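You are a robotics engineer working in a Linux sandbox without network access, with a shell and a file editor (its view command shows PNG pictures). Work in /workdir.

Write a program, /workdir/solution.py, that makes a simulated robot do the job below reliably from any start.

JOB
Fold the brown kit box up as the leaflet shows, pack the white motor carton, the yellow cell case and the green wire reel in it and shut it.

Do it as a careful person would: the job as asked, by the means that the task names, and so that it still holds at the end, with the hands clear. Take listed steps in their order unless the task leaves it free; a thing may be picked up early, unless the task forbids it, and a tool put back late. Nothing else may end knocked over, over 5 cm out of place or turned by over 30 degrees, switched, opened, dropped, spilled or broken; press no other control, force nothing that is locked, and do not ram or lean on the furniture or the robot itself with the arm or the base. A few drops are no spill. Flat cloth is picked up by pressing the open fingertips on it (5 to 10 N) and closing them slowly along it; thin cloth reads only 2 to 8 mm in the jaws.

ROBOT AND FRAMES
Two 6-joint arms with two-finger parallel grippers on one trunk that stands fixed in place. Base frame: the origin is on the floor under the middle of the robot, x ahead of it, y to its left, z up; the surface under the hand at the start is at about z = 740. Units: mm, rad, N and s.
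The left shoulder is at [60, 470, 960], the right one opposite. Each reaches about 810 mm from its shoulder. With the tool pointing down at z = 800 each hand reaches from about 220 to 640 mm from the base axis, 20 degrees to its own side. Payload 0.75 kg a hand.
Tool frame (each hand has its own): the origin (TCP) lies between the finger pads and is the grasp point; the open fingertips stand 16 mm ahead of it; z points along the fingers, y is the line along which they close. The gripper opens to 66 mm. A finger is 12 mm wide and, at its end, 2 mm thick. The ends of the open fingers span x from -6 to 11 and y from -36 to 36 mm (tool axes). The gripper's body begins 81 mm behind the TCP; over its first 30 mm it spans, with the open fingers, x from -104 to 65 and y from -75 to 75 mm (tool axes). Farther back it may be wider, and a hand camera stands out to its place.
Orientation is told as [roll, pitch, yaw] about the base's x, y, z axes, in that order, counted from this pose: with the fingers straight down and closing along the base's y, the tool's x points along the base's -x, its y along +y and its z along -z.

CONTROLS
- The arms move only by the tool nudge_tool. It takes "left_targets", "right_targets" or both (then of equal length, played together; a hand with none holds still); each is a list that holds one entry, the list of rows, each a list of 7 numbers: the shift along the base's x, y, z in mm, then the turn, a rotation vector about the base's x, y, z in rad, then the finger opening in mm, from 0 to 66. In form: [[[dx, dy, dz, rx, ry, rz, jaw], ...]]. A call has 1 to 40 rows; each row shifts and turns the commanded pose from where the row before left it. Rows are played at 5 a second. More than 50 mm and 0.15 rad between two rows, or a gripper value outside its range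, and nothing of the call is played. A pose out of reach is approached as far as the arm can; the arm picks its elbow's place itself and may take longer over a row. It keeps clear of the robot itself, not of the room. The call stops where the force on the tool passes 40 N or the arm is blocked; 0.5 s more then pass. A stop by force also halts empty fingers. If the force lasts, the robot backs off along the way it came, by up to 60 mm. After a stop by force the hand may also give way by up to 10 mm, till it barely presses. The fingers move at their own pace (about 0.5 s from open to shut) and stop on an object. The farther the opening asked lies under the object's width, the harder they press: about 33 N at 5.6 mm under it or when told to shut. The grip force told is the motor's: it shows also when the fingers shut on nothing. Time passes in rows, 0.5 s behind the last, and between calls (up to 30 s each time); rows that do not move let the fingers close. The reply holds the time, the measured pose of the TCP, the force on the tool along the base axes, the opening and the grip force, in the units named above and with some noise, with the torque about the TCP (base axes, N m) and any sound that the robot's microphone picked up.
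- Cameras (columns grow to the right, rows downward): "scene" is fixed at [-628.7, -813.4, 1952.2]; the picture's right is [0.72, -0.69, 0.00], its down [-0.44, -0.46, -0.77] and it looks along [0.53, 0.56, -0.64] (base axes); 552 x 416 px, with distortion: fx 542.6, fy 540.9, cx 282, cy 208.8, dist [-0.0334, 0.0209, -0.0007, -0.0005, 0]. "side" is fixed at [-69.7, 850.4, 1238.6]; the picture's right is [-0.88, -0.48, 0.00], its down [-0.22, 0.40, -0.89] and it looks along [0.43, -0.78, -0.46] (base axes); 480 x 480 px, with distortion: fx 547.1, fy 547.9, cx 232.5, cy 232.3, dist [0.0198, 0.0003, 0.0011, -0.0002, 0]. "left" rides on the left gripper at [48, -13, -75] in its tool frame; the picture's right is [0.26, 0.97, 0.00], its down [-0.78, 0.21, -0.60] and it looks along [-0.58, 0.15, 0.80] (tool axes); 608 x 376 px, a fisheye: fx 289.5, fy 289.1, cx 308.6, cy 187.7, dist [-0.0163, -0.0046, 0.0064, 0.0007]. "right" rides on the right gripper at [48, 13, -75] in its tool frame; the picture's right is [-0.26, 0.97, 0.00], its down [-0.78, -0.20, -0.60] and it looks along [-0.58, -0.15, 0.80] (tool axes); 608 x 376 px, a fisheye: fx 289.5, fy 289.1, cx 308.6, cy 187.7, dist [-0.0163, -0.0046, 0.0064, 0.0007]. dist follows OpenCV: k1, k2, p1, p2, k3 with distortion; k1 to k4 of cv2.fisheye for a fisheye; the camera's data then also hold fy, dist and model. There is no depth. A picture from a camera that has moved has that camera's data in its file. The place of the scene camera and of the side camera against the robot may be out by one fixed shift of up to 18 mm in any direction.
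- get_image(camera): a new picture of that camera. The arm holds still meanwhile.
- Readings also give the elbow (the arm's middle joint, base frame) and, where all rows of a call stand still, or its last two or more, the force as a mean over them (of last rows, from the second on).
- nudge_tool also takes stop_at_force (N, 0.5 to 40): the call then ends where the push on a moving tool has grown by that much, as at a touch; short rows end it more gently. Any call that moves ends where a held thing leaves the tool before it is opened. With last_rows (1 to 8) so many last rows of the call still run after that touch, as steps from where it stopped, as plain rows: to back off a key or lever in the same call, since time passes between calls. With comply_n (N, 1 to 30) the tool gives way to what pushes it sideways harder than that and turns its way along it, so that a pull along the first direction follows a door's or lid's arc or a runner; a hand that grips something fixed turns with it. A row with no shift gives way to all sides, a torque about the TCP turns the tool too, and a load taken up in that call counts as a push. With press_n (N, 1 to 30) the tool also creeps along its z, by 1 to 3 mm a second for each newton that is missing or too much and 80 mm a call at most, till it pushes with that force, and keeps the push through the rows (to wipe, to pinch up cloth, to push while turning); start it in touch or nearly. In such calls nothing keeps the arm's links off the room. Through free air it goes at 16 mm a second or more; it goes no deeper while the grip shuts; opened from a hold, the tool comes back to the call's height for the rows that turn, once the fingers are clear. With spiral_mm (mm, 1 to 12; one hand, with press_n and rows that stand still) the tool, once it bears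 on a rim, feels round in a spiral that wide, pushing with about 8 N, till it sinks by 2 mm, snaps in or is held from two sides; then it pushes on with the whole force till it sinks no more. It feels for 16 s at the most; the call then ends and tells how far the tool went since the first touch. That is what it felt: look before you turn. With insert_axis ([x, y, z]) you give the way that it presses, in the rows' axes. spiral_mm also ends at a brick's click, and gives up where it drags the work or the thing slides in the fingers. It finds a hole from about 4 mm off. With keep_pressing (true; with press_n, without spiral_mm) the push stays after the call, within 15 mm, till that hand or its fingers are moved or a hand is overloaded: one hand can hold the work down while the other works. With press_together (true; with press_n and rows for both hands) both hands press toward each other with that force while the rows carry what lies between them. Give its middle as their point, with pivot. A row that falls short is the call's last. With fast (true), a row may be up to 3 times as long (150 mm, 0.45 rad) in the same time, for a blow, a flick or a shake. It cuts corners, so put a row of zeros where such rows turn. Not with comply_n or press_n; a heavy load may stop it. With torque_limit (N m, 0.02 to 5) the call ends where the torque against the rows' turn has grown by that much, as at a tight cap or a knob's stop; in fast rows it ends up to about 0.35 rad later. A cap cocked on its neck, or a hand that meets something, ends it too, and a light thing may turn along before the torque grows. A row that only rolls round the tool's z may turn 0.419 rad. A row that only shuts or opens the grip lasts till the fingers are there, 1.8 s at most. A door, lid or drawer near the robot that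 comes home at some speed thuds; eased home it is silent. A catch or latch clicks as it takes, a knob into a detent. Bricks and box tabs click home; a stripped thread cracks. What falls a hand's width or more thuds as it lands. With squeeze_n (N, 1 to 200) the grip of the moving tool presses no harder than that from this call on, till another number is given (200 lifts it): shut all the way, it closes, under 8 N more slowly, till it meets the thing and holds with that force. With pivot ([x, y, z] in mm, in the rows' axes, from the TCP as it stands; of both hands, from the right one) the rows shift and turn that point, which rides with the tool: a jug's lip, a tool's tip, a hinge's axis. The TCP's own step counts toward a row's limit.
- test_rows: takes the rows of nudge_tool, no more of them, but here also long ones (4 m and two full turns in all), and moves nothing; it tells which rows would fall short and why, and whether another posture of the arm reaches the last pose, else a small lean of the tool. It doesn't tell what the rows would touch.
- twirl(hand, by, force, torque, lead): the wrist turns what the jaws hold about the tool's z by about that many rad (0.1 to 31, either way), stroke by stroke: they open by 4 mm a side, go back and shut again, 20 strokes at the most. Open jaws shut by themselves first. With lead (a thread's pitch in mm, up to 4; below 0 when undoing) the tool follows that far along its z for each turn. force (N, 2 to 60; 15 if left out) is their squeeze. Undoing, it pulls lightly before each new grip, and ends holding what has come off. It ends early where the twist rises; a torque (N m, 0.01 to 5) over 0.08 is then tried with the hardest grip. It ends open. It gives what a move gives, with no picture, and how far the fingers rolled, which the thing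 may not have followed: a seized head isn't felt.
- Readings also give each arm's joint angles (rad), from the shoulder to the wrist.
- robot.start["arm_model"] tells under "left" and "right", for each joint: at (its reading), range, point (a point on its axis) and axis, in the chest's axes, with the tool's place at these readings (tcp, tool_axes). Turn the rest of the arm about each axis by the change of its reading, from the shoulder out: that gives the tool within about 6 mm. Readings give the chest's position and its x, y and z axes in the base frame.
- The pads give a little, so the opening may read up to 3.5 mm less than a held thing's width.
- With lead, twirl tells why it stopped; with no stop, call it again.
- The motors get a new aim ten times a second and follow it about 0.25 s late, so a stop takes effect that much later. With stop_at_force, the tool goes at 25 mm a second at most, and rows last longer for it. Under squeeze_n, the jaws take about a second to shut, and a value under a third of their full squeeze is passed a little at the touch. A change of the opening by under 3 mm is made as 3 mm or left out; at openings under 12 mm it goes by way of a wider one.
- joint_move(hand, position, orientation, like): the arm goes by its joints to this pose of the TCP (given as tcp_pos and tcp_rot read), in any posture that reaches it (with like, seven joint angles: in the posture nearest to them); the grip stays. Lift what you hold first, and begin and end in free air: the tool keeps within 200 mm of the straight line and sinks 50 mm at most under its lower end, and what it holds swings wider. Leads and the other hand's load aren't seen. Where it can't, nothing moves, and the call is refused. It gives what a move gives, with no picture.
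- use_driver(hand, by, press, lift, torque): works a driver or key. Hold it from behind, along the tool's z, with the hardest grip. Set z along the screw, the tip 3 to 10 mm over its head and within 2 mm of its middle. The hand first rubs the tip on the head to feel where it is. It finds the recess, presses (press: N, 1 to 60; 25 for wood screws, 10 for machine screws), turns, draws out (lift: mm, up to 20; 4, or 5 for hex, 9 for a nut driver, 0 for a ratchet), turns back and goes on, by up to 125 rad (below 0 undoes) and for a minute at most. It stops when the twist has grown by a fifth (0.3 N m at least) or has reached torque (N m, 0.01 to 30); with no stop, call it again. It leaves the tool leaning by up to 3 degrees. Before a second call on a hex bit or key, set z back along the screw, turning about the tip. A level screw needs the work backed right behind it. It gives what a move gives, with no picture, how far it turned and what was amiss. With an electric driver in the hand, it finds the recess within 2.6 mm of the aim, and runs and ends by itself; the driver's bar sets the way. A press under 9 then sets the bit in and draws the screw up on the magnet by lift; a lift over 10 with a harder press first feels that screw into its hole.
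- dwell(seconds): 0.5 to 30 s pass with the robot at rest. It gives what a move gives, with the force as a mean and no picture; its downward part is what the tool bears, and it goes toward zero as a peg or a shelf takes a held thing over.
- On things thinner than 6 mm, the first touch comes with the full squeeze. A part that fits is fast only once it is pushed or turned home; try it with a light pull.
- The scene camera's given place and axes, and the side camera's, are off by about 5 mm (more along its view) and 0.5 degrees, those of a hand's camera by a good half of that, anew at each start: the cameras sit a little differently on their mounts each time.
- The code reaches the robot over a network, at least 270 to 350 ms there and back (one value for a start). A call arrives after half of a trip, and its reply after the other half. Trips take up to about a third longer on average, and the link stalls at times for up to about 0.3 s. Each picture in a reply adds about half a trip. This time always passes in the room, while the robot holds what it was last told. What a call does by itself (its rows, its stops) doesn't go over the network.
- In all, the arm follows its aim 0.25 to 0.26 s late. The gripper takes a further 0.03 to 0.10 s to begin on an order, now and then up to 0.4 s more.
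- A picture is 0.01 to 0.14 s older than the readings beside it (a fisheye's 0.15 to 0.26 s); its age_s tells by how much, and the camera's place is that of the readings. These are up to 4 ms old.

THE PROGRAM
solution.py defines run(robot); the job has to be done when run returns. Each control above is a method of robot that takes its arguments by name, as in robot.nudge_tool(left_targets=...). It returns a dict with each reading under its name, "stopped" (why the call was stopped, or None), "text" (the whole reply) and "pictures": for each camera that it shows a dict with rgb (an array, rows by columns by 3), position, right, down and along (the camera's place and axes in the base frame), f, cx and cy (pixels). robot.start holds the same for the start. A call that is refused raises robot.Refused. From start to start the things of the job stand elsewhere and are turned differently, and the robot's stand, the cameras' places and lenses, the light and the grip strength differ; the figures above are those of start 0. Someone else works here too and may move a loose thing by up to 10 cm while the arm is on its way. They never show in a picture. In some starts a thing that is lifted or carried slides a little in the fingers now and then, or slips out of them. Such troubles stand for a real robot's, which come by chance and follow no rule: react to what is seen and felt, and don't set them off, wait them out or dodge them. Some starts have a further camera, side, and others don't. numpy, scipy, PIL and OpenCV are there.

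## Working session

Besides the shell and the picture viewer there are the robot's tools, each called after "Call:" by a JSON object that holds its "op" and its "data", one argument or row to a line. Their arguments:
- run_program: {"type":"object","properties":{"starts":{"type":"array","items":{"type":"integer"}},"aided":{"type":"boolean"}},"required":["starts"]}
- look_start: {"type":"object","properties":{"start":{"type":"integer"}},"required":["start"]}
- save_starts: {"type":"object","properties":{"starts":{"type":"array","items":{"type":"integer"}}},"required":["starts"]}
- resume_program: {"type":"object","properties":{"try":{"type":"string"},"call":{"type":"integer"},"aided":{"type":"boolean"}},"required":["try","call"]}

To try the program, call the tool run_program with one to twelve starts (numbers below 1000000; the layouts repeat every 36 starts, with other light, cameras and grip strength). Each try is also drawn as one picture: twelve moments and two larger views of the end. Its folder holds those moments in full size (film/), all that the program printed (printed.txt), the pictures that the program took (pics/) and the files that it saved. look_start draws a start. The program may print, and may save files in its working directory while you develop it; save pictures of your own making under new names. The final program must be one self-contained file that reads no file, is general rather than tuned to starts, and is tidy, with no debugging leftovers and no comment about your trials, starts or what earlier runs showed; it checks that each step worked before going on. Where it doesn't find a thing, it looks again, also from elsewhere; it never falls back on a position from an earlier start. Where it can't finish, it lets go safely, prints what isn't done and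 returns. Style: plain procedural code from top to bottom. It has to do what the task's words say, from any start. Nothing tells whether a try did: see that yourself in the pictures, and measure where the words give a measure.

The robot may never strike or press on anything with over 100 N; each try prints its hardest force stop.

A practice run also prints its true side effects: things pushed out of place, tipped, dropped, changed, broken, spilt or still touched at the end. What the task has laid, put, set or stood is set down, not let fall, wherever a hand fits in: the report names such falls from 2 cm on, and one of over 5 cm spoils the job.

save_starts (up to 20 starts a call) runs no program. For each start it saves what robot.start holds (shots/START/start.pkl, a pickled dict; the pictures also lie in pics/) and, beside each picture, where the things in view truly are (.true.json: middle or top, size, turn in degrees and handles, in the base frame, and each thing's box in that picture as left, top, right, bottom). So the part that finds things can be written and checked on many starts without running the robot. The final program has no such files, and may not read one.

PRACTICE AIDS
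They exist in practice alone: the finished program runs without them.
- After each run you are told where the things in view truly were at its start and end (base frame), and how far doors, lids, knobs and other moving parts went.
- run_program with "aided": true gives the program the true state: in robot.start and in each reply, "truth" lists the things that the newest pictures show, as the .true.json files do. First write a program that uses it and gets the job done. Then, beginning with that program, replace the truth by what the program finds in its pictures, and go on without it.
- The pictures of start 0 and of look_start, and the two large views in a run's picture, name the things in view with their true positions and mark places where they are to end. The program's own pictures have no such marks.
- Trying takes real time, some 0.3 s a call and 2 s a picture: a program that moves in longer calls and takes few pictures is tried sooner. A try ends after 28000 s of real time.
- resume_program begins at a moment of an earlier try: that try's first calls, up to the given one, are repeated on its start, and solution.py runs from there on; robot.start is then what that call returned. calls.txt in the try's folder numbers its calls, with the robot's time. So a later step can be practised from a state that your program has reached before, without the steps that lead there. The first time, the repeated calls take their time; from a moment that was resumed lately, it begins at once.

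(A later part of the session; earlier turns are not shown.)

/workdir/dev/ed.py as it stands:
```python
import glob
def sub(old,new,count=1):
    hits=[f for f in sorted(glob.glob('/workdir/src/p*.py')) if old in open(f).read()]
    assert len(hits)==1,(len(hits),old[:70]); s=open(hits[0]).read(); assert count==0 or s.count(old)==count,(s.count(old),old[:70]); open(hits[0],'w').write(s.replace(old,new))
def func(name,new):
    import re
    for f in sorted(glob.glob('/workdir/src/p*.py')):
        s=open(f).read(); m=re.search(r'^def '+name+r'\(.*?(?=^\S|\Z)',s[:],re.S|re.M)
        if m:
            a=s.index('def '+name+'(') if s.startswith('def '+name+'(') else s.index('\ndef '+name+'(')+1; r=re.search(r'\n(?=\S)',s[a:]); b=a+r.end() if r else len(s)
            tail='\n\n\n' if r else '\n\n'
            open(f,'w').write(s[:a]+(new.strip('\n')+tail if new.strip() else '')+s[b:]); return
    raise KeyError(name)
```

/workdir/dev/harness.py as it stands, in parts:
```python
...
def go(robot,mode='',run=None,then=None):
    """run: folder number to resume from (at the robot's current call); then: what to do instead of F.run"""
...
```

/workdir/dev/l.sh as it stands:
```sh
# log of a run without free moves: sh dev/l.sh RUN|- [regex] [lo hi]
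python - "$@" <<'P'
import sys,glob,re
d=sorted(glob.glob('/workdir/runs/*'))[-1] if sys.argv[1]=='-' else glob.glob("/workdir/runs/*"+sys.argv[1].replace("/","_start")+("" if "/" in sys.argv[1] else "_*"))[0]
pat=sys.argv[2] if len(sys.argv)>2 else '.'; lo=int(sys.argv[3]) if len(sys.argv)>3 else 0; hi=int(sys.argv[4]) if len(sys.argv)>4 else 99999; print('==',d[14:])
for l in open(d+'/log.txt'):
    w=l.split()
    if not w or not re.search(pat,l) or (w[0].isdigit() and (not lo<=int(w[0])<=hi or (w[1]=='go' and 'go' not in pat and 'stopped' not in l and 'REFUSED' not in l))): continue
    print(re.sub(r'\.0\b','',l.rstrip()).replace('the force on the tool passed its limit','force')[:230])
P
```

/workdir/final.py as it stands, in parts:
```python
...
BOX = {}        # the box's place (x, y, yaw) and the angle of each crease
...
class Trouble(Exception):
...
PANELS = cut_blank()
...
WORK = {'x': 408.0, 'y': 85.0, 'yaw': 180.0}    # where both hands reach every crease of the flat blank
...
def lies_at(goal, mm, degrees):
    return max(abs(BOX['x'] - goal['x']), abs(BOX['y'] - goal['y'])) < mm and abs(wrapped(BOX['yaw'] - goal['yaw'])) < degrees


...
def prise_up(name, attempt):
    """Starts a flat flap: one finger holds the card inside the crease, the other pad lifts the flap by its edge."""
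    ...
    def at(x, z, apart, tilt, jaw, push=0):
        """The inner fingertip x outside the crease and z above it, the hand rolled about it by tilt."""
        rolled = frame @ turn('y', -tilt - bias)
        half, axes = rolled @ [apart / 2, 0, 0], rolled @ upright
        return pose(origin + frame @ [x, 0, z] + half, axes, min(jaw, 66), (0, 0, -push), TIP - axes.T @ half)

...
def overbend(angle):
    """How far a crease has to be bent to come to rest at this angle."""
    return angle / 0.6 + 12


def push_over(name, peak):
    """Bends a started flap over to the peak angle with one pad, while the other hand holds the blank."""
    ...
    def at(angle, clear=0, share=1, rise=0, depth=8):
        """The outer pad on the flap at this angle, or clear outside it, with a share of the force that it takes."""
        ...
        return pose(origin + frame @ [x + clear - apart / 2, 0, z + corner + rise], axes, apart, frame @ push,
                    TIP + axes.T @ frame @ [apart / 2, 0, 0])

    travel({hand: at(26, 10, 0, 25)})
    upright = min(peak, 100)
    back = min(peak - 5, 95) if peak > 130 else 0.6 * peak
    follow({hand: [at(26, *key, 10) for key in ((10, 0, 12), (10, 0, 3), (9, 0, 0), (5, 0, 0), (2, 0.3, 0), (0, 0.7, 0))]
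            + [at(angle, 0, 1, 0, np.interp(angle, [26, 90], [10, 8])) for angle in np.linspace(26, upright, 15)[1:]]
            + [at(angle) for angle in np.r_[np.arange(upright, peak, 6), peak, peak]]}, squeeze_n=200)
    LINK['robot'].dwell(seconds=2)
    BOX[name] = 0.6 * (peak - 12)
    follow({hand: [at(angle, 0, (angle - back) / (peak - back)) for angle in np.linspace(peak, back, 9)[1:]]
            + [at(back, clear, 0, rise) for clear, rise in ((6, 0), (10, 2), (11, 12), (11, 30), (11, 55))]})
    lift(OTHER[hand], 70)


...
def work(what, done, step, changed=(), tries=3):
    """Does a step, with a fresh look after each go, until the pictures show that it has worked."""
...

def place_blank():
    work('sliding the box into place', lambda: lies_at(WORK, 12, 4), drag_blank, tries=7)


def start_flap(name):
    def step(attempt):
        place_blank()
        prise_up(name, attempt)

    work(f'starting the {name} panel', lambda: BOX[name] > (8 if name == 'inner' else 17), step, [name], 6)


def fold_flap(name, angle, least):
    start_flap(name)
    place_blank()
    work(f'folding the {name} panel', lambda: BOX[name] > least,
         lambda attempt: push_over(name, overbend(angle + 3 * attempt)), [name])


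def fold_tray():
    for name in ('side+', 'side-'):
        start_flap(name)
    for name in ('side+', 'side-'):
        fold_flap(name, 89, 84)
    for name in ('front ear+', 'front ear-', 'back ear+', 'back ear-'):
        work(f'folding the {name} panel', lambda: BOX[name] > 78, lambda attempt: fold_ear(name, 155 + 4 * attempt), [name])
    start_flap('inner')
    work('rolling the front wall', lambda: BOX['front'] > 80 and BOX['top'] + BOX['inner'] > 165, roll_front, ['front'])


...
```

Call:
{"op": "resume_program", "data": {
  "try": "059_start14",
  "call": 139,
  "aided": true
}}

```text
start 14: the program ran to its end; ended at 418 s after 37 calls; force stops 0; side effects: none; picture: runs/060_start14/film.png
truly, at the start (base frame, mm): brown kit box middle [398.0, -18.0, 741.0], turned 173.0 degrees; white motor carton middle [512.0, 276.0, 755.0], turned -154.0 degrees; brown kit box inside top [398.0, -20.0, 743.0], turned 173.0 degrees; yellow cell case middle [334.0, -409.0, 751.0], turned -22.0 degrees; green wire reel middle [361.0, 366.0, 754.0], turned 20.0 degrees; brown kit box back wall middle [385.0, -133.0, 741.0], turned to -0.0 degrees (shut 90.0, open 0.0); brown kit box right back ear middle [274.0, -120.0, 741.0], turned to 0.0 degrees (shut 90.0, open 0.0); brown kit box right front ear middle [301.0, 111.0, 741.0], turned to -0.0 degrees (shut 90.0, open 0.0); brown kit box inner wall middle [418.0, 153.0, 741.0], turned to 0.0 degrees (shut 90.0, open 0.0); brown kit box wall top middle [415.0, 125.0, 741.0], turned to -0.0 degrees (shut 90.0, open 0.0); brown kit box front wall middle [411.0, 98.0, 741.0], turned to -0.0 degrees (shut 90.0, open 0.0); brown kit box lid middle [372.0, -244.0, 741.0], turned to 0.0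 degrees (shut 90.0, open 0.0); brown kit box right lid wing middle [271.0, -235.0, 741.0], turned to 0.0 degrees (shut 90.0, open 0.0); brown kit box right side middle [288.0, -5.0, 741.0], turned to 0.0 degrees (shut 90.0, open 0.0); brown kit box left back ear middle [495.0, -146.0, 741.0], turned to 0.0 degrees (shut 90.0, open 0.0); brown kit box left lid wing middle [472.0, -259.0, 741.0], turned to 0.0 degrees (shut 90.0, open 0.0)
truly, at the end (base frame, mm): brown kit box middle [422.0, 90.0, 742.0], turned -178.0 degrees; white motor carton middle [505.0, 403.0, 755.0], turned -180.0 degrees; brown kit box inside top [422.0, 88.0, 743.0], turned -178.0 degrees; yellow cell case middle [299.0, -430.0, 751.0], turned 0.0 degrees; green wire reel middle [352.0, 401.0, 754.0], turned 36.0 degrees; brown kit box right side middle [336.0, 86.0, 766.0], turned to 92.7 degrees (shut 90.0, open 0.0); brown kit box left side middle [531.0, 94.0, 751.0], turned to 21.8 degrees (shut 90.0, open 0.0); brown kit box right back ear middle [322.0, -23.0, 767.0], turned to -42.5 degrees (shut 90.0, open 0.0); brown kit box left front ear middle [526.0, 211.0, 751.0], turned to 0.0 degrees (shut 90.0, open 0.0); brown kit box front wall middle [417.0, 206.0, 742.0], turned to 0.1 degrees (shut 90.0, open 0.0); brown kit box wall top middle [416.0, 234.0, 742.0], turned to -0.0 degrees (shut 90.0, open 0.0); brown kit box right front ear middle [312.0, 195.0, 767.0], turned to -42.4 degrees (shut 90.0, open 0.0); brown kit box back wall middle [426.0, -27.0, 742.0], turned to -0.0 degrees (shut 90.0, open 0.0); brown kit box left back ear middle [535.0, -22.0, 751.0], turned to 0.1 degrees (shut 90.0, open 0.0); brown kit box inner wall middle [415.0, 261.0, 742.0], turned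 to -0.0 degrees (shut 90.0, open 0.0); brown kit box right lid wing middle [330.0, -145.0, 742.0], turned to 0.3 degrees (shut 90.0, open 0.0)
truly, parts that move: brown kit box back wall turns from 90 (shut) to 0 (open) degrees: -0 at the start, -0 to 0.2 on the way, -0 at the end; brown kit box right back ear turns from 90 (shut) to 0 (open) degrees: 0 at the start, -78.4 to 0.1 on the way, -42.5 at the end; brown kit box right front ear turns from 90 (shut) to 0 (open) degrees: -0 at the start, -78.5 to 0.1 on the way, -42.4 at the end; brown kit box inner wall turns from 90 (shut) to 0 (open) degrees: 0 at the start, 0 to 0 on the way, -0 at the end; brown kit box wall top turns from 90 (shut) to 0 (open) degrees: -0 at the start, -0 to -0 on the way, -0 at the end; brown kit box front wall turns from 90 (shut) to 0 (open) degrees: -0 at the start, -0 to 0.3 on the way, 0.1 at the end; brown kit box lid turns from 90 (shut) to 0 (open) degrees: 0 at the start, -0.2 to 0 on the way, -0.2 at the end; brown kit box right lid wing turns from 90 (shut) to 0 (open) degrees: 0 at the start, 0 to 0.3 on the way, 0.3 at the end
```

```bash
cd /workdir; sh dev/l.sh - . | sed -E 's/ d\[[^]]*\] r\[[^]]*\]//'
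```

```text
== 060_start14
141 pin:819 l [-54 -20.9 4.8] F[2 -1 24] g0
143 push_over:908 r [108.9 22.7 8.6] F[6 6 4] g65.7
      row 3 [420.7 89.4 182.2] side+=27 side-=22
145 push_over:908 r [95.5 24.3 10.1] F[7 8 3] g65.7
      row 6 [420.7 89.4 182.2] side+=27 side-=22
147 push_over:908 r [92.3 24.5 18.1] F[2 -1 -7] g62.3
      row 9 [420.7 89.3 182.1] side+=38 side-=22
149 push_over:908 r [91.1 24 26.1] F[4 0 -7] g49.8
      row 12 [420.7 89.2 182.1] side+=52 side-=22
151 push_over:908 r [86.1 23.9 34.1] F[4 1 -8] g36.9
      row 15 [421 89.2 182.1] side+=67 side-=22
153 push_over:908 r [78 23.1 37] F[11 12 2] g23.2
      row 18 [421.2 89.2 182.1] side+=86 side-=22
155 push_over:908 r [72.7 22.6 37.5] F[12 11 4] g19.4
      row 21 [421.3 89.3 182.2] side+=96 side-=22
157 push_over:908 r [59.3 22.8 34.8] F[12 9 5] g19.4
      row 24 [421.3 89.4 182.1] side+=119 side-=22
159 push_over:908 r [50.4 22.4 27.7] F[15 7 9] g20.1
      row 27 [421.4 89.5 182.2] side+=138 fear+=-7 bear+=-6 side-=22
161 push_over:908 r [44 21.3 20.8] F[17 13 21] g21.7
      row 30 [421.8 89.8 182.2] side+=155 fear+=-55 bear+=-55 side-=22
163 push_over:908 r [41.1 21.4 16] F[17 14 22] g21.3
      row 32 [422.1 89.8 182.1] side+=161 fear+=-77 bear+=-77 side-=22
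166 push_over:913 r [45.6 24.7 24.7] F[-6 -10 -3] g19
      row 3 [422.4 89.8 182.2] side+=146 fear+=-42 bear+=-42 side-=22
168 push_over:913 r [63.8 22.4 37.4] F[-7 -9 -4] g18.6
      row 6 [422.4 89.8 182.1] side+=109 fear+=-42 bear+=-42 side-=22
170 push_over:913 r [82.7 21.9 38.8] F[-7 -10 -5] g18.6
      row 9 [422.4 89.9 182.1] side+=94 fear+=-42 bear+=-42 side-=22
172 push_over:913 r [88.3 21 69.5] F[-1 2 -5] g18.6
      row 12 [422.4 89.8 182.1] side+=93 fear+=-42 bear+=-42 side-=22
174 push_over:913 r [88.1 21.3 95.5] F[0 1 -5] g18.6
      row 13 [422.4 89.8 182.1] side+=93 fear+=-42 bear+=-42 side-=22
176 push_over:915 l [-53 -21.2 72.2] F[1 -0 -4] g0
wall 129 t 418
```

```bash
cd /workdir/dev; cat > e.py <<'E'
from ed import *
sub("""            + [at(angle) for angle in np.r_[np.arange(upright, peak, 6), peak, peak]]}, squeeze_n=200)""",
"""            + [at(angle) for angle in np.r_[upright:min(peak, 130):6, 130:peak:2, peak, peak]]}, squeeze_n=200)""")
func('place_blank','''
def place_blank():
    work('sliding the box into place', lambda: lies_at(WORK, 12, 4), drag_blank, tries=7)


def fold(what, done, step, changed, tries=3):
    """Like work, with the blank brought back to the work place before each go."""
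    work(what, done, lambda attempt: place_blank() or step(attempt), changed, tries)
''')
func('start_flap','''
def start_flap(name):
    fold(f'starting the {name} panel', lambda: BOX[name] > (8 if name == 'inner' else 17),
         lambda attempt: prise_up(name, attempt), [name], 7)
''')
func('fold_flap','''
def fold_flap(name, angle, least):
    start_flap(name)
    fold(f'folding the {name} panel', lambda: BOX[name] > least,
         lambda attempt: push_over(name, overbend(angle + 3 * attempt)),
         [name] + [ear for ear in PANELS if PANELS[ear][0] == name])
''')
sub("""        work(f'folding the {name} panel', lambda: BOX[name] > 78""","""        fold(f'folding the {name} panel', lambda: BOX[name] > 78""")
sub("""    work('rolling the front wall'""","""    fold('rolling the front wall'""")
sub("""    place_blank()
    work('raising the lid'""","""    fold('raising the lid'""")
sub("""    BOX[name] = 0.6 * (peak - 12)
""","""    BOX[name] = 0.6 * (peak - 12)
    BOX.update({ear: -38 for ear in PANELS if PANELS[ear][0] == name})
""")
sub("        place_blank()\n        fold_tray()","        fold_tray()")
E
python e.py; cat > /workdir/solution.py <<'E'
import sys; sys.path.insert(0,'/workdir/dev')
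import harness
def run(robot): harness.go(robot,'truth')
E
```

```text
(no output)
```

Call:
{"op": "run_program", "data": {
  "starts": [8,5],
  "aided": true
}}

```text
start 8: the program ran to its end; ended at 464 s after 166 calls; force stops 0; side effects: none; picture: runs/061_start8/film.png
truly, at the start (base frame, mm): brown kit box middle [441.0, 72.0, 741.0], turned 174.0 degrees; white motor carton middle [570.0, 294.0, 755.0], turned 59.0 degrees; brown kit box inside top [441.0, 70.0, 743.0], turned 174.0 degrees; yellow cell case middle [561.0, -455.0, 751.0], turned -21.0 degrees; green wire reel middle [534.0, 426.0, 754.0], turned -53.0 degrees; brown kit box right lid wing middle [317.0, -147.0, 741.0], turned to 0.0 degrees (shut 90.0, open 0.0); brown kit box right back ear middle [319.0, -32.0, 741.0], turned to 0.0 degrees (shut 90.0, open 0.0); brown kit box lid middle [418.0, -154.0, 741.0], turned to 0.0 degrees (shut 90.0, open 0.0); brown kit box back wall middle [429.0, -44.0, 741.0], turned to -0.0 degrees (shut 90.0, open 0.0); brown kit box right front ear middle [343.0, 200.0, 741.0], turned to -0.0 degrees (shut 90.0, open 0.0); brown kit box front wall middle [453.0, 188.0, 741.0], turned to -0.0 degrees (shut 90.0, open 0.0); brown kit box wall top middle [456.0, 215.0, 741.0], turned to -0.0 degrees (shut 90.0, open 0.0); brown kit box lid flap middle [407.0, -260.0, 741.0], turned to 0.0 degrees (shut 90.0, open 0.0); brown kit box inner wall middle [459.0, 243.0, 741.0], turned to 0.0 degrees (shut 90.0, open 0.0); brown kit box right side middle [330.0, 83.0, 741.0], turned to 0.0 degrees (shut 90.0, open 0.0); brown kit box left lid wing middle [518.0, -168.0, 741.0], turned to 0.0 degrees (shut 90.0, open 0.0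)
truly, at the end (base frame, mm): brown kit box middle [422.0, 83.0, 742.0], turned 179.0 degrees; white motor carton middle [422.0, 400.0, 755.0], turned 0.0 degrees; brown kit box inside top [422.0, 81.0, 743.0], turned 179.0 degrees; yellow cell case middle [561.0, -455.0, 751.0], turned -21.0 degrees; green wire reel middle [534.0, 426.0, 754.0], turned -53.0 degrees; brown kit box inner wall middle [425.0, 255.0, 742.0], turned to -0.0 degrees (shut 90.0, open 0.0); brown kit box wall top middle [424.0, 227.0, 742.0], turned to -0.0 degrees (shut 90.0, open 0.0); brown kit box lid flap middle [415.0, -251.0, 742.0], turned to 0.1 degrees (shut 90.0, open 0.0); brown kit box front wall middle [424.0, 199.0, 742.0], turned to 0.0 degrees (shut 90.0, open 0.0); brown kit box right front ear middle [315.0, 202.0, 752.0], turned to 0.0 degrees (shut 90.0, open 0.0); brown kit box lid middle [417.0, -144.0, 741.0], turned to 0.0 degrees (shut 90.0, open 0.0); brown kit box left front ear middle [535.0, 198.0, 742.0], turned to 0.3 degrees (shut 90.0, open 0.0); brown kit box right lid wing middle [316.0, -146.0, 742.0], turned to 0.2 degrees (shut 90.0, open 0.0); brown kit box left lid wing middle [518.0, -149.0, 742.0], turned to 0.2 degrees (shut 90.0, open 0.0); brown kit box right side middle [313.0, 85.0, 752.0], turned to 25.9 degrees (shut 90.0, open 0.0); brown kit box left side middle [533.0, 81.0, 742.0], turned to 0.1 degrees (shut 90.0, open 0.0)
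truly, parts that move: brown kit box right lid wing turns from 90 (shut) to 0 (open) degrees: 0 at the start, 0 to 0.3 on the way, 0.2 at the end; brown kit box right back ear turns from 90 (shut) to 0 (open) degrees: 0 at the start, 0 to 0 on the way, 0 at the end; brown kit box lid turns from 90 (shut) to 0 (open) degrees: 0 at the start, 0 to 0 on the way, 0 at the end; brown kit box back wall turns from 90 (shut) to 0 (open) degrees: -0 at the start, -0 to 0.1 on the way, -0 at the end; brown kit box right front ear turns from 90 (shut) to 0 (open) degrees: -0 at the start, -0 to 0.1 on the way, 0 at the end; brown kit box front wall turns from 90 (shut) to 0 (open) degrees: -0 at the start, -0 to 0.1 on the way, 0 at the end; brown kit box wall top turns from 90 (shut) to 0 (open) degrees: -0 at the start, -0 to -0 on the way, -0 at the end; brown kit box lid flap turns from 90 (shut) to 0 (open) degrees: 0 at the start, 0 to 0.1 on the way, 0.1 at the end
starting the side+ panel: the side+ panel slipped from the fingers
starting the side+ panel: the side+ panel slipped from the fingers
starting the side- panel: the side- panel slipped from the fingers
starting the side- panel: the side- panel slipped from the fingers
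starting the side- panel: the side- panel slipped from the fingers
starting the side- panel: the side- panel slipped from the fingers
starting the side- panel: the side- panel slipped from the fingers
starting the side- panel: the side- panel slipped from the fingers
starting the side- panel: the side- panel slipped from the fingers
Not done: starting the side- panel did not work.

start 5: the program ran to its end; ended at 552 s after 203 calls; force stops 0; side effects: none; picture: runs/061_start5/film.png
truly, at the start (base frame, mm): brown kit box middle [467.0, 64.0, 741.0], turned 0.0 degrees; white motor carton middle [645.0, 442.0, 755.0], turned 177.0 degrees; brown kit box inside top [467.0, 66.0, 743.0], turned 0.0 degrees; yellow cell case middle [516.0, -276.0, 751.0], turned -17.0 degrees; green wire reel middle [476.0, 453.0, 754.0], turned 57.0 degrees; brown kit box left front ear middle [356.0, -54.0, 741.0], turned to -0.0 degrees (shut 90.0, open 0.0); brown kit box left side middle [356.0, 64.0, 741.0], turned to 0.0 degrees (shut 90.0, open 0.0); brown kit box front wall middle [467.0, -52.0, 741.0], turned to -0.0 degrees (shut 90.0, open 0.0); brown kit box wall top middle [467.0, -80.0, 741.0], turned to -0.0 degrees (shut 90.0, open 0.0); brown kit box inner wall middle [467.0, -108.0, 741.0], turned to 0.0 degrees (shut 90.0, open 0.0); brown kit box lid flap middle [467.0, 398.0, 741.0], turned to 0.0 degrees (shut 90.0, open 0.0); brown kit box lid middle [467.0, 291.0, 741.0], turned to 0.0 degrees (shut 90.0, open 0.0); brown kit box left lid wing middle [365.0, 294.0, 741.0], turned to 0.0 degrees (shut 90.0, open 0.0); brown kit box right lid wing middle [568.0, 295.0, 741.0], turned to 0.0 degrees (shut 90.0, open 0.0);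 brown kit box left back ear middle [356.0, 180.0, 741.0], turned to 0.0 degrees (shut 90.0, open 0.0); brown kit box right front ear middle [578.0, -54.0, 741.0], turned to -0.0 degrees (shut 90.0, open 0.0)
truly, at the end (base frame, mm): brown kit box middle [411.0, -87.0, 741.0], turned -3.0 degrees; white motor carton middle [603.0, 492.0, 755.0], turned -179.0 degrees; brown kit box inside top [411.0, -85.0, 743.0], turned -3.0 degrees; yellow cell case middle [512.0, -402.0, 751.0], turned 0.0 degrees; green wire reel middle [478.0, 490.0, 754.0], turned 56.0 degrees; brown kit box inner wall middle [402.0, -258.0, 742.0], turned to -0.2 degrees (shut 90.0, open 0.0); brown kit box wall top middle [404.0, -231.0, 742.0], turned to -0.0 degrees (shut 90.0, open 0.0); brown kit box lid flap middle [427.0, 247.0, 742.0], turned to 0.4 degrees (shut 90.0, open 0.0); brown kit box front wall middle [405.0, -203.0, 742.0], turned to 0.1 degrees (shut 90.0, open 0.0); brown kit box left front ear middle [296.0, -199.0, 752.0], turned to -0.4 degrees (shut 90.0, open 0.0); brown kit box right front ear middle [516.0, -209.0, 742.0], turned to -0.0 degrees (shut 90.0, open 0.0); brown kit box lid middle [422.0, 140.0, 741.0], turned to 0.0 degrees (shut 90.0, open 0.0); brown kit box left lid wing middle [321.0, 149.0, 742.0], turned to 0.3 degrees (shut 90.0, open 0.0); brown kit box right lid wing middle [523.0, 139.0, 742.0], turned to 0.2 degrees (shut 90.0, open 0.0); brown kit box left side middle [302.0, -81.0, 752.0], turned to 25.0 degrees (shut 90.0, open 0.0); brown kit box right side middle [522.0, -92.0, 742.0], turned to 1.6 degrees (shut 90.0, open 0.0)
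truly, parts that move: brown kit box left front ear turns from 90 (shut) to 0 (open) degrees: -0 at the start, -0.5 to 0.1 on the way, -0.4 at the end; brown kit box left side turns from 90 (shut) to 0 (open) degrees: 0 at the start, 0 to 58.1 on the way, 25 at the end; brown kit box front wall turns from 90 (shut) to 0 (open) degrees: -0 at the start, -0.1 to 0.3 on the way, 0.1 at the end; brown kit box wall top turns from 90 (shut) to 0 (open) degrees: -0 at the start, -0.1 to 0.2 on the way, -0 at the end; brown kit box inner wall turns from 90 (shut) to 0 (open) degrees: 0 at the start, -0.2 to 0 on the way, -0.2 at the end; brown kit box lid flap turns from 90 (shut) to 0 (open) degrees: 0 at the start, 0 to 0.4 on the way, 0.4 at the end; brown kit box lid turns from 90 (shut) to 0 (open) degrees: 0 at the start, 0 to 0 on the way, 0 at the end; brown kit box left lid wing turns from 90 (shut) to 0 (open) degrees: 0 at the start, 0 to 0.3 on the way, 0.3 at the end
moving the wire reel aside: the wire reel is not in the fingers
starting the side+ panel: the side+ panel slipped from the fingers
starting the side+ panel: the side+ panel slipped from the fingers
starting the side- panel: the side- panel slipped from the fingers
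starting the side- panel: the side- panel slipped from the fingers
starting the side- panel: the side- panel slipped from the fingers
starting the side- panel: the side- panel slipped from the fingers
starting the side- panel: the side- panel slipped from the fingers
starting the side- panel: the side- panel slipped from the fingers
starting the side- panel: the side- panel slipped from the fingers
Not done: starting the side- panel did not work.
```

```bash
cd /workdir; sh dev/l.sh 61/8 'prise|LOOK' 60 170 | sed 's/prise_up/p/'; sh dev/l.sh 61/5 'carry|ITEM' ; sh dev/l.sh 61/5 'prise|LOOK' 95 180| sed 's/prise_up/p/'
```

```text
== 061_start8
63 LOOK () [422.6 84.3 176.7] err [-0.3 -0.7 0.1]
70 LOOK () [418.3 84.9 177.1] err [-0.5 -0.5 0.2]
72 p:846 l [109.9 -55.6 -0.3] d[7.1 -0.6 -2] r[-0.6 -0.6 0.1] F[17 -10 11] g62
73 p:849 l [100.7 -55.9 3.4] d[-2.2 -0.9 -1.8] r[-0.2 -0 -0] F[1 -2 15] g41.8
77 LOOK ('side+',) [419.4 84 177.4] err [-0.8 -0.7 0.1] side+=7/1
79 p:846 l [110.3 -55.3 -0.6] d[7.5 -0.3 -2.1] r[-0.4 -0.9 0.3] F[16 -8 11] g62.4
80 p:849 l [107.6 -55.8 4.3] d[4.7 -0.8 -0.7] r[-0.4 -0.7 0] F[13 -7 23] g56.8
81 p:852 l [100.8 -56 10.2] d[-3.6 -1 -3.8] r[0.3 0.7 -0.4] F[2 -2 13] g40.4
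85 LOOK ('side+',) [417.8 84.5 177.6] err [-1 -0.9 0.2]
87 p:846 l [109.5 -57.1 -0.3] d[6.6 -2.1 -2.4] r[-1.2 -1 0] F[15 -12 14] g60.4
88 p:849 l [104.6 -55.6 4.7] d[1.7 -0.6 -0.9] r[-0.5 -0.5 0.1] F[11 -10 21] g55.2
89 p:852 l [102.6 -55.2 13.4] d[1.2 -0.2 -0.9] r[-0.1 -0.4 -0.5] F[11 -5 19] g52
90 p:859 l [105.4 -56 1.3] d[-0.5 -1 -0.8] r[-0.5 -0.2 0.5] F[-0 -2 25] g63.6
91 p:863 l [102.6 -56.1 1.4] d[-3.3 -1.1 -0.7] r[-0.2 0.1 0] F[-4 -0 24] g55
92 p:865 l [97.3 -54.7 19.8] d[3.8 0.3 -3.6] r[-0.3 -0.1 -1.1] F[13 -3 17] g45.2
93 p:868 l [104.1 -53.3 73.4] d[-1.6 1.7 1.9] r[0.3 0.3 0.1] F[0 -0 -4] g59.2
96 LOOK ('side+',) [426 79.6 177.1] err [-0.4 -0.5 0.2] side+=99/26
103 LOOK () [415.9 85.6 178.3] err [-0.3 -0.6 0.2] side+=27/26
105 p:846 l [-105.3 -56.3 2.3] d[-2.4 -1.3 0.5] r[0.3 0.4 0.2] F[-17 8 -1] g59.8
106 p:849 l [-107.3 -56.7 5] d[-4.4 -1.7 -0.3] r[-0 0.6 -0] F[-14 7 13] g53.6
107 p:852 l [-101 -56.2 10.5] d[3.3 -1.2 -3.1] r[-0.4 -0.7 0.7] F[0 1 17] g38.6
111 LOOK ('side-',) [416.8 85.1 178.4] err [-0.8 -0.5 0.1] side+=27/26
113 p:846 l [-106.3 -55.7 3.7] d[-3.5 -0.7 2.2] r[0.3 0.7 -0] F[-17 8 -2] g60.2
114 p:849 l [-108.6 -57.1 5.2] d[-5.7 -2.1 0.2] r[-0 1 0.1] F[-15 7 13] g52.4
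115 p:852 l [-102.9 -56.4 10.9] d[2.8 -1.4 -2.3] r[-0.6 -0.4 -0.1] F[-1 2 16] g40
119 LOOK ('side-',) [417.6 84.5 178.3] err [-0.6 -0.6 0.3] side+=27/26
121 p:846 l [-107.4 -56.9 2.8] d[-4.5 -1.9 0.7] r[0.2 0.3 0.2] F[-17 8 -2] g59.8
122 p:849 l [-106.3 -56.9 5] d[-3.4 -1.9 -0.6] r[-0.3 0.3 0] F[-12 5 14] g57.2
123 p:852 l [-99.3 -56.1 10.7] d[3.7 -1.1 -3.9] r[-0.5 -0.7 0.4] F[1 -0 11] g38.6
127 LOOK ('side-',) [420.3 83.7 178.1] err [-1.1 -0.7 0.2] side+=25/26
129 p:846 l [-106 -56.7 2.9] d[-3.1 -1.7 1.1] r[0.2 0.5 -0.3] F[-16 8 -1] g59.2
130 p:849 l [-107.7 -57.3 4.7] d[-4.8 -2.3 -0.6] r[-0.4 0.6 -0.1] F[-14 6 12] g52.4
131 p:852 l [-102.9 -56.5 10.8] d[1.8 -1.5 -2.5] r[-0.8 -0.9 0.4] F[-0 1 17] g41.4
135 LOOK ('side-',) [420.7 82.5 178.2] err [-0.8 -0.6 0.1] side+=26/26
137 p:846 l [-106.3 -55.7 3.6] d[-3.5 -0.7 2.1] r[0.3 0.3 -0.2] F[-17 8 -1] g59.2
138 p:849 l [-109.3 -57.3 4.7] d[-6.4 -2.3 -0.2] r[-0.5 1 -0.2] F[-12 6 13] g48.8
139 p:852 l [-105.5 -56.9 10.8] d[1 -1.9 -1.7] r[-0.8 -1 0.7] F[0 1 18] g40
143 LOOK ('side-',) [421.2 81 178.5] err [-0.8 -0.4 0.2] side+=26/26
150 LOOK () [416.1 85.3 179.2] err [-0.5 -0.7 0.2] side+=27/26
152 p:846 l [-106.4 -56.3 3] d[-3.5 -1.3 0.9] r[0.1 0.2 0] F[-15 8 -2] g60.4
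153 p:849 l [-107.7 -56.9 5.4] d[-4.8 -1.9 -0.1] r[-0.4 0.1 -0] F[-12 5 12] g56.6
154 p:852 l [-101.8 -55.2 11.2] d[2.6 -0.2 -3.4] r[-0.7 -0.7 0.6] F[1 2 16] g38.6
158 LOOK ('side-',) [420.6 83.7 179] err [-0.7 -0.8 0.2] side+=26/26
160 p:846 l [-107 -55.1 3] d[-4.1 -0.1 1.3] r[0.1 0.8 -0.1] F[-16 7 -2] g60.2
161 p:849 l [-107.7 -55.3 4.8] d[-4.7 -0.3 -0.4] r[-0.2 0.9 -0.1] F[-14 8 11] g53.2
162 p:852 l [-102.4 -54.9 11.1] d[2.2 0.1 -2.4] r[-0.4 -0.4 0.2] F[0 0 17] g40.6
166 LOOK ('side-',) [421.5 83.1 178.9] err [-0.6 -0.7 0.2] side+=26/26
== 061_start5
50 ITEM wire reel [476.2 -453 0] 1.98 true [476 -453 -57 754 0]
52 carry:1088 r [-6.7 387.8 5.1] d[2.7 -1.2 -3.9] r[0.4 -0.5 0.4] F[0 -0 3] g0
58 ITEM wire reel [546 -511.5 5] 1.84 true [546 -511 -56 754 0]
60 ITEM wire reel [546.3 -511.4 -30] 2.02 true [546 -511 -56 754 0]
62 carry:1088 r [-80.6 448.6 7.6] d[-1.3 1.3 -1.4] r[0.2 0 0.1] F[1 0 5] g49.6
63 carry:1097 r [-81.3 449.1 21.9] d[-2 1.7 -1.1] r[0.2 -0.2 0] F[0 0 -6] g49.6
65 carry:1101 r [-13 425.3 8] d[0.1 -0.6 -1] r[0.1 -0.1 -0.3] F[-0 -1 7] g49.6
66 carry:1103 r [-14.2 425 99.6] d[-1.1 -0.9 0.6] r[0.2 0.4 -0.1] F[-0 -0 -5] g62.6
71 ITEM motor carton [644.7 -442.1 3] 2.06 true [645 -442 -177 755 0]
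73 carry:1088 r [-177.7 379.3 5.2] d[-0.1 1.4 -3.8] r[0 -0.5 -0.3] F[3 -0 2] g35.4
74 carry:1097 r [-179.1 379.3 21.4] d[-1.5 1.4 -1.6] r[0 -0.6 -0.3] F[-2 1 -5] g35.4
76 carry:1101 r [-135.5 427.5 5] d[-2.7 1.7 -4] r[0 -0.2 -0.2] F[4 -1 5] g35.4
77 carry:1103 r [-137.3 428 100.2] d[-4.4 2.2 1.2] r[0.1 0.6 -0.2] F[-0 1 -4] g45.4
82 ITEM cell case [515.2 274.4 17] 1.92 true [516 276 17 751 0]
84 carry:1088 l [-45.6 -338.9 7.6] d[3.3 -0.2 -1.4] r[-0.2 -0.3 0.1] F[2 -1 6] g41.6
85 carry:1097 l [-46.6 -338.6 22.6] d[2.3 -0 -0.4] r[-0.3 -0.5 0.1] F[0 -0 -6] g41.6
87 carry:1101 l [-42.3 -466 8.1] d[1.6 -1.7 -0.9] r[-0.2 -0.2 0.2] F[0 -0 6] g41.6
88 carry:1103 l [-44.8 -466.1 101.2] d[-0.9 -1.9 2.2] r[0.1 0.5 -0.2] F[-0 -0 -4] g51.6
== 061_start5
98 LOOK () [419 74 180.1] err [-0.5 -0.9 0.1]
100 p:846 l [106.8 -54.4 -0.1] d[3.9 0.6 -1.8] r[-0.8 -0.8 0.4] F[12 -10 9] g60.4
101 p:849 l [98.8 -54.3 3.9] d[-4.1 0.7 -1.3] r[0.1 -0.1 0.4] F[0 -3 18] g42
105 LOOK ('side+',) [421.1 72.4 180.1] err [-0.4 -0.9 0.1]
112 LOOK () [414.2 84.3 179.6] err [-0.5 -1 0.1]
114 p:846 l [102.9 -53.6 -0.8] d[0.1 1.4 -2.3] r[-0.4 -0.5 0.4] F[7 -7 6] g60
115 p:849 l [96 -54.4 4.2] d[-7 0.6 -0.8] r[0.2 -0 0.2] F[-1 -3 16] g43.2
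119 LOOK ('side+',) [419.3 79 179.4] err [-0.6 -1.2 0]
121 p:846 l [107.5 -55.4 0.2] d[4.6 -0.4 -2] r[-0.8 -1 0.3] F[14 -11 9] g60.5
122 p:849 l [104 -54.4 4.6] d[1.1 0.6 -0.9] r[-0.4 -0.6 0.4] F[12 -11 23] g55.7
123 p:852 l [99.9 -54.2 13.7] d[-0.8 0.8 -0.6] r[-0.2 -0.1 0.2] F[9 -7 19] g53.7
124 p:859 l [103.6 -55.7 1.4] d[-0.7 -0.7 -0.8] r[-0.3 -0.5 0.7] F[2 -3 28] g63.7
125 p:863 l [100.8 -55.4 1.9] d[-3.5 -0.4 -0.3] r[-0.2 -0 0.4] F[-0 -3 19] g56.3
126 p:865 l [91.9 -53.8 21.1] d[0.3 1.2 -2.8] r[0.1 0 -0.9] F[11 -4 17] g45
127 p:868 l [96.8 -52 74.4] d[-3.5 3 2.9] r[0.7 0.2 0.3] F[-0 0 -5] g58.7
130 LOOK ('side+',) [430.7 74.6 178.3] err [-0.2 -0.9 0.1] side+=27/25
137 LOOK () [415.1 85.6 179.2] err [-0.1 -1 0] side+=27/25
139 p:846 l [-106.6 -55.5 3.6] d[-3.8 -0.5 1.9] r[0.1 0.7 -0.5] F[-14 9 -2] g60.5
140 p:849 l [-107.5 -55.4 5.7] d[-4.6 -0.4 0.5] r[-0.3 0.6 -0.3] F[-13 8 11] g54.8
141 p:852 l [-100.6 -56.2 10.1] d[3.8 -1.2 -3.8] r[-0.8 -0.9 0.5] F[1 1 15] g38.6
145 LOOK ('side-',) [415.8 85.2 179.2] err [-0.3 -1.2 0] side+=26/25
147 p:846 l [-107.4 -56.5 4.1] d[-4.5 -1.5 2.6] r[0.1 0.3 -0.2] F[-15 8 -2] g60.1
148 p:849 l [-109.2 -57.7 5.1] d[-6.2 -2.7 0.1] r[-0.1 0.7 -0.2] F[-13 7 13] g52.9
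149 p:852 l [-103.5 -56.9 10.5] d[2.6 -1.9 -2.7] r[-0.7 -0.7 0.4] F[2 0 18] g38.5
153 LOOK ('side-',) [417.3 84.1 179.4] err [-0.3 -0.9 0] side+=27/25
155 p:846 l [-106.7 -56.4 2.9] d[-3.8 -1.4 0.7] r[-0.2 0 -0.1] F[-14 8 -3] g60
156 p:849 l [-107.6 -56.9 5] d[-4.7 -1.9 -0.6] r[-0.4 0.3 -0.2] F[-11 7 14] g56.2
157 p:852 l [-102.9 -56 11.6] d[1.4 -1 -2.9] r[-0.9 -1.1 1] F[1 2 15] g41
161 LOOK ('side-',) [420.2 83.7 179] err [-0.3 -1.2 0.1] side+=27/25
163 p:846 l [-105.6 -55 3.2] d[-2.8 -0 1.4] r[-0 0.4 -0.3] F[-15 8 -0] g60
164 p:849 l [-107.2 -55.8 4.8] d[-4.3 -0.8 -0.4] r[-0.5 0.3 -0.3] F[-13 6 13] g53.4
165 p:852 l [-100.4 -55.1 10.4] d[3.8 -0.1 -3.2] r[-1 -0.9 0.5] F[1 1 17] g39
169 LOOK ('side-',) [419.2 82.3 179.3] err [-0.2 -1.2 0.1] side+=26/25
171 p:846 l [-106.4 -54.9 3] d[-3.6 0.1 1.5] r[0.2 0.8 -0.1] F[-15 8 -2] g60.3
172 p:849 l [-108.3 -56.6 4.2] d[-5.4 -1.6 -0.8] r[-0.1 0.7 -0.1] F[-12 7 12] g51.6
173 p:852 l [-103.4 -56.6 10.7] d[2 -1.6 -2.3] r[-0.6 -0.8 0.8] F[-1 2 17] g41.2
177 LOOK ('side-',) [418.7 80.6 179.8] err [-0.3 -1.3 -0.1] side+=27/25
179 p:846 l [-106.1 -56.1 3.4] d[-3.2 -1.1 1.2] r[-0 0.2 -0.2] F[-14 9 -1] g59.1
180 p:849 l [-105.6 -55.9 5.3] d[-2.7 -0.9 -0.2] r[-0.2 0.4 -0.1] F[-10 6 14] g57.6
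```

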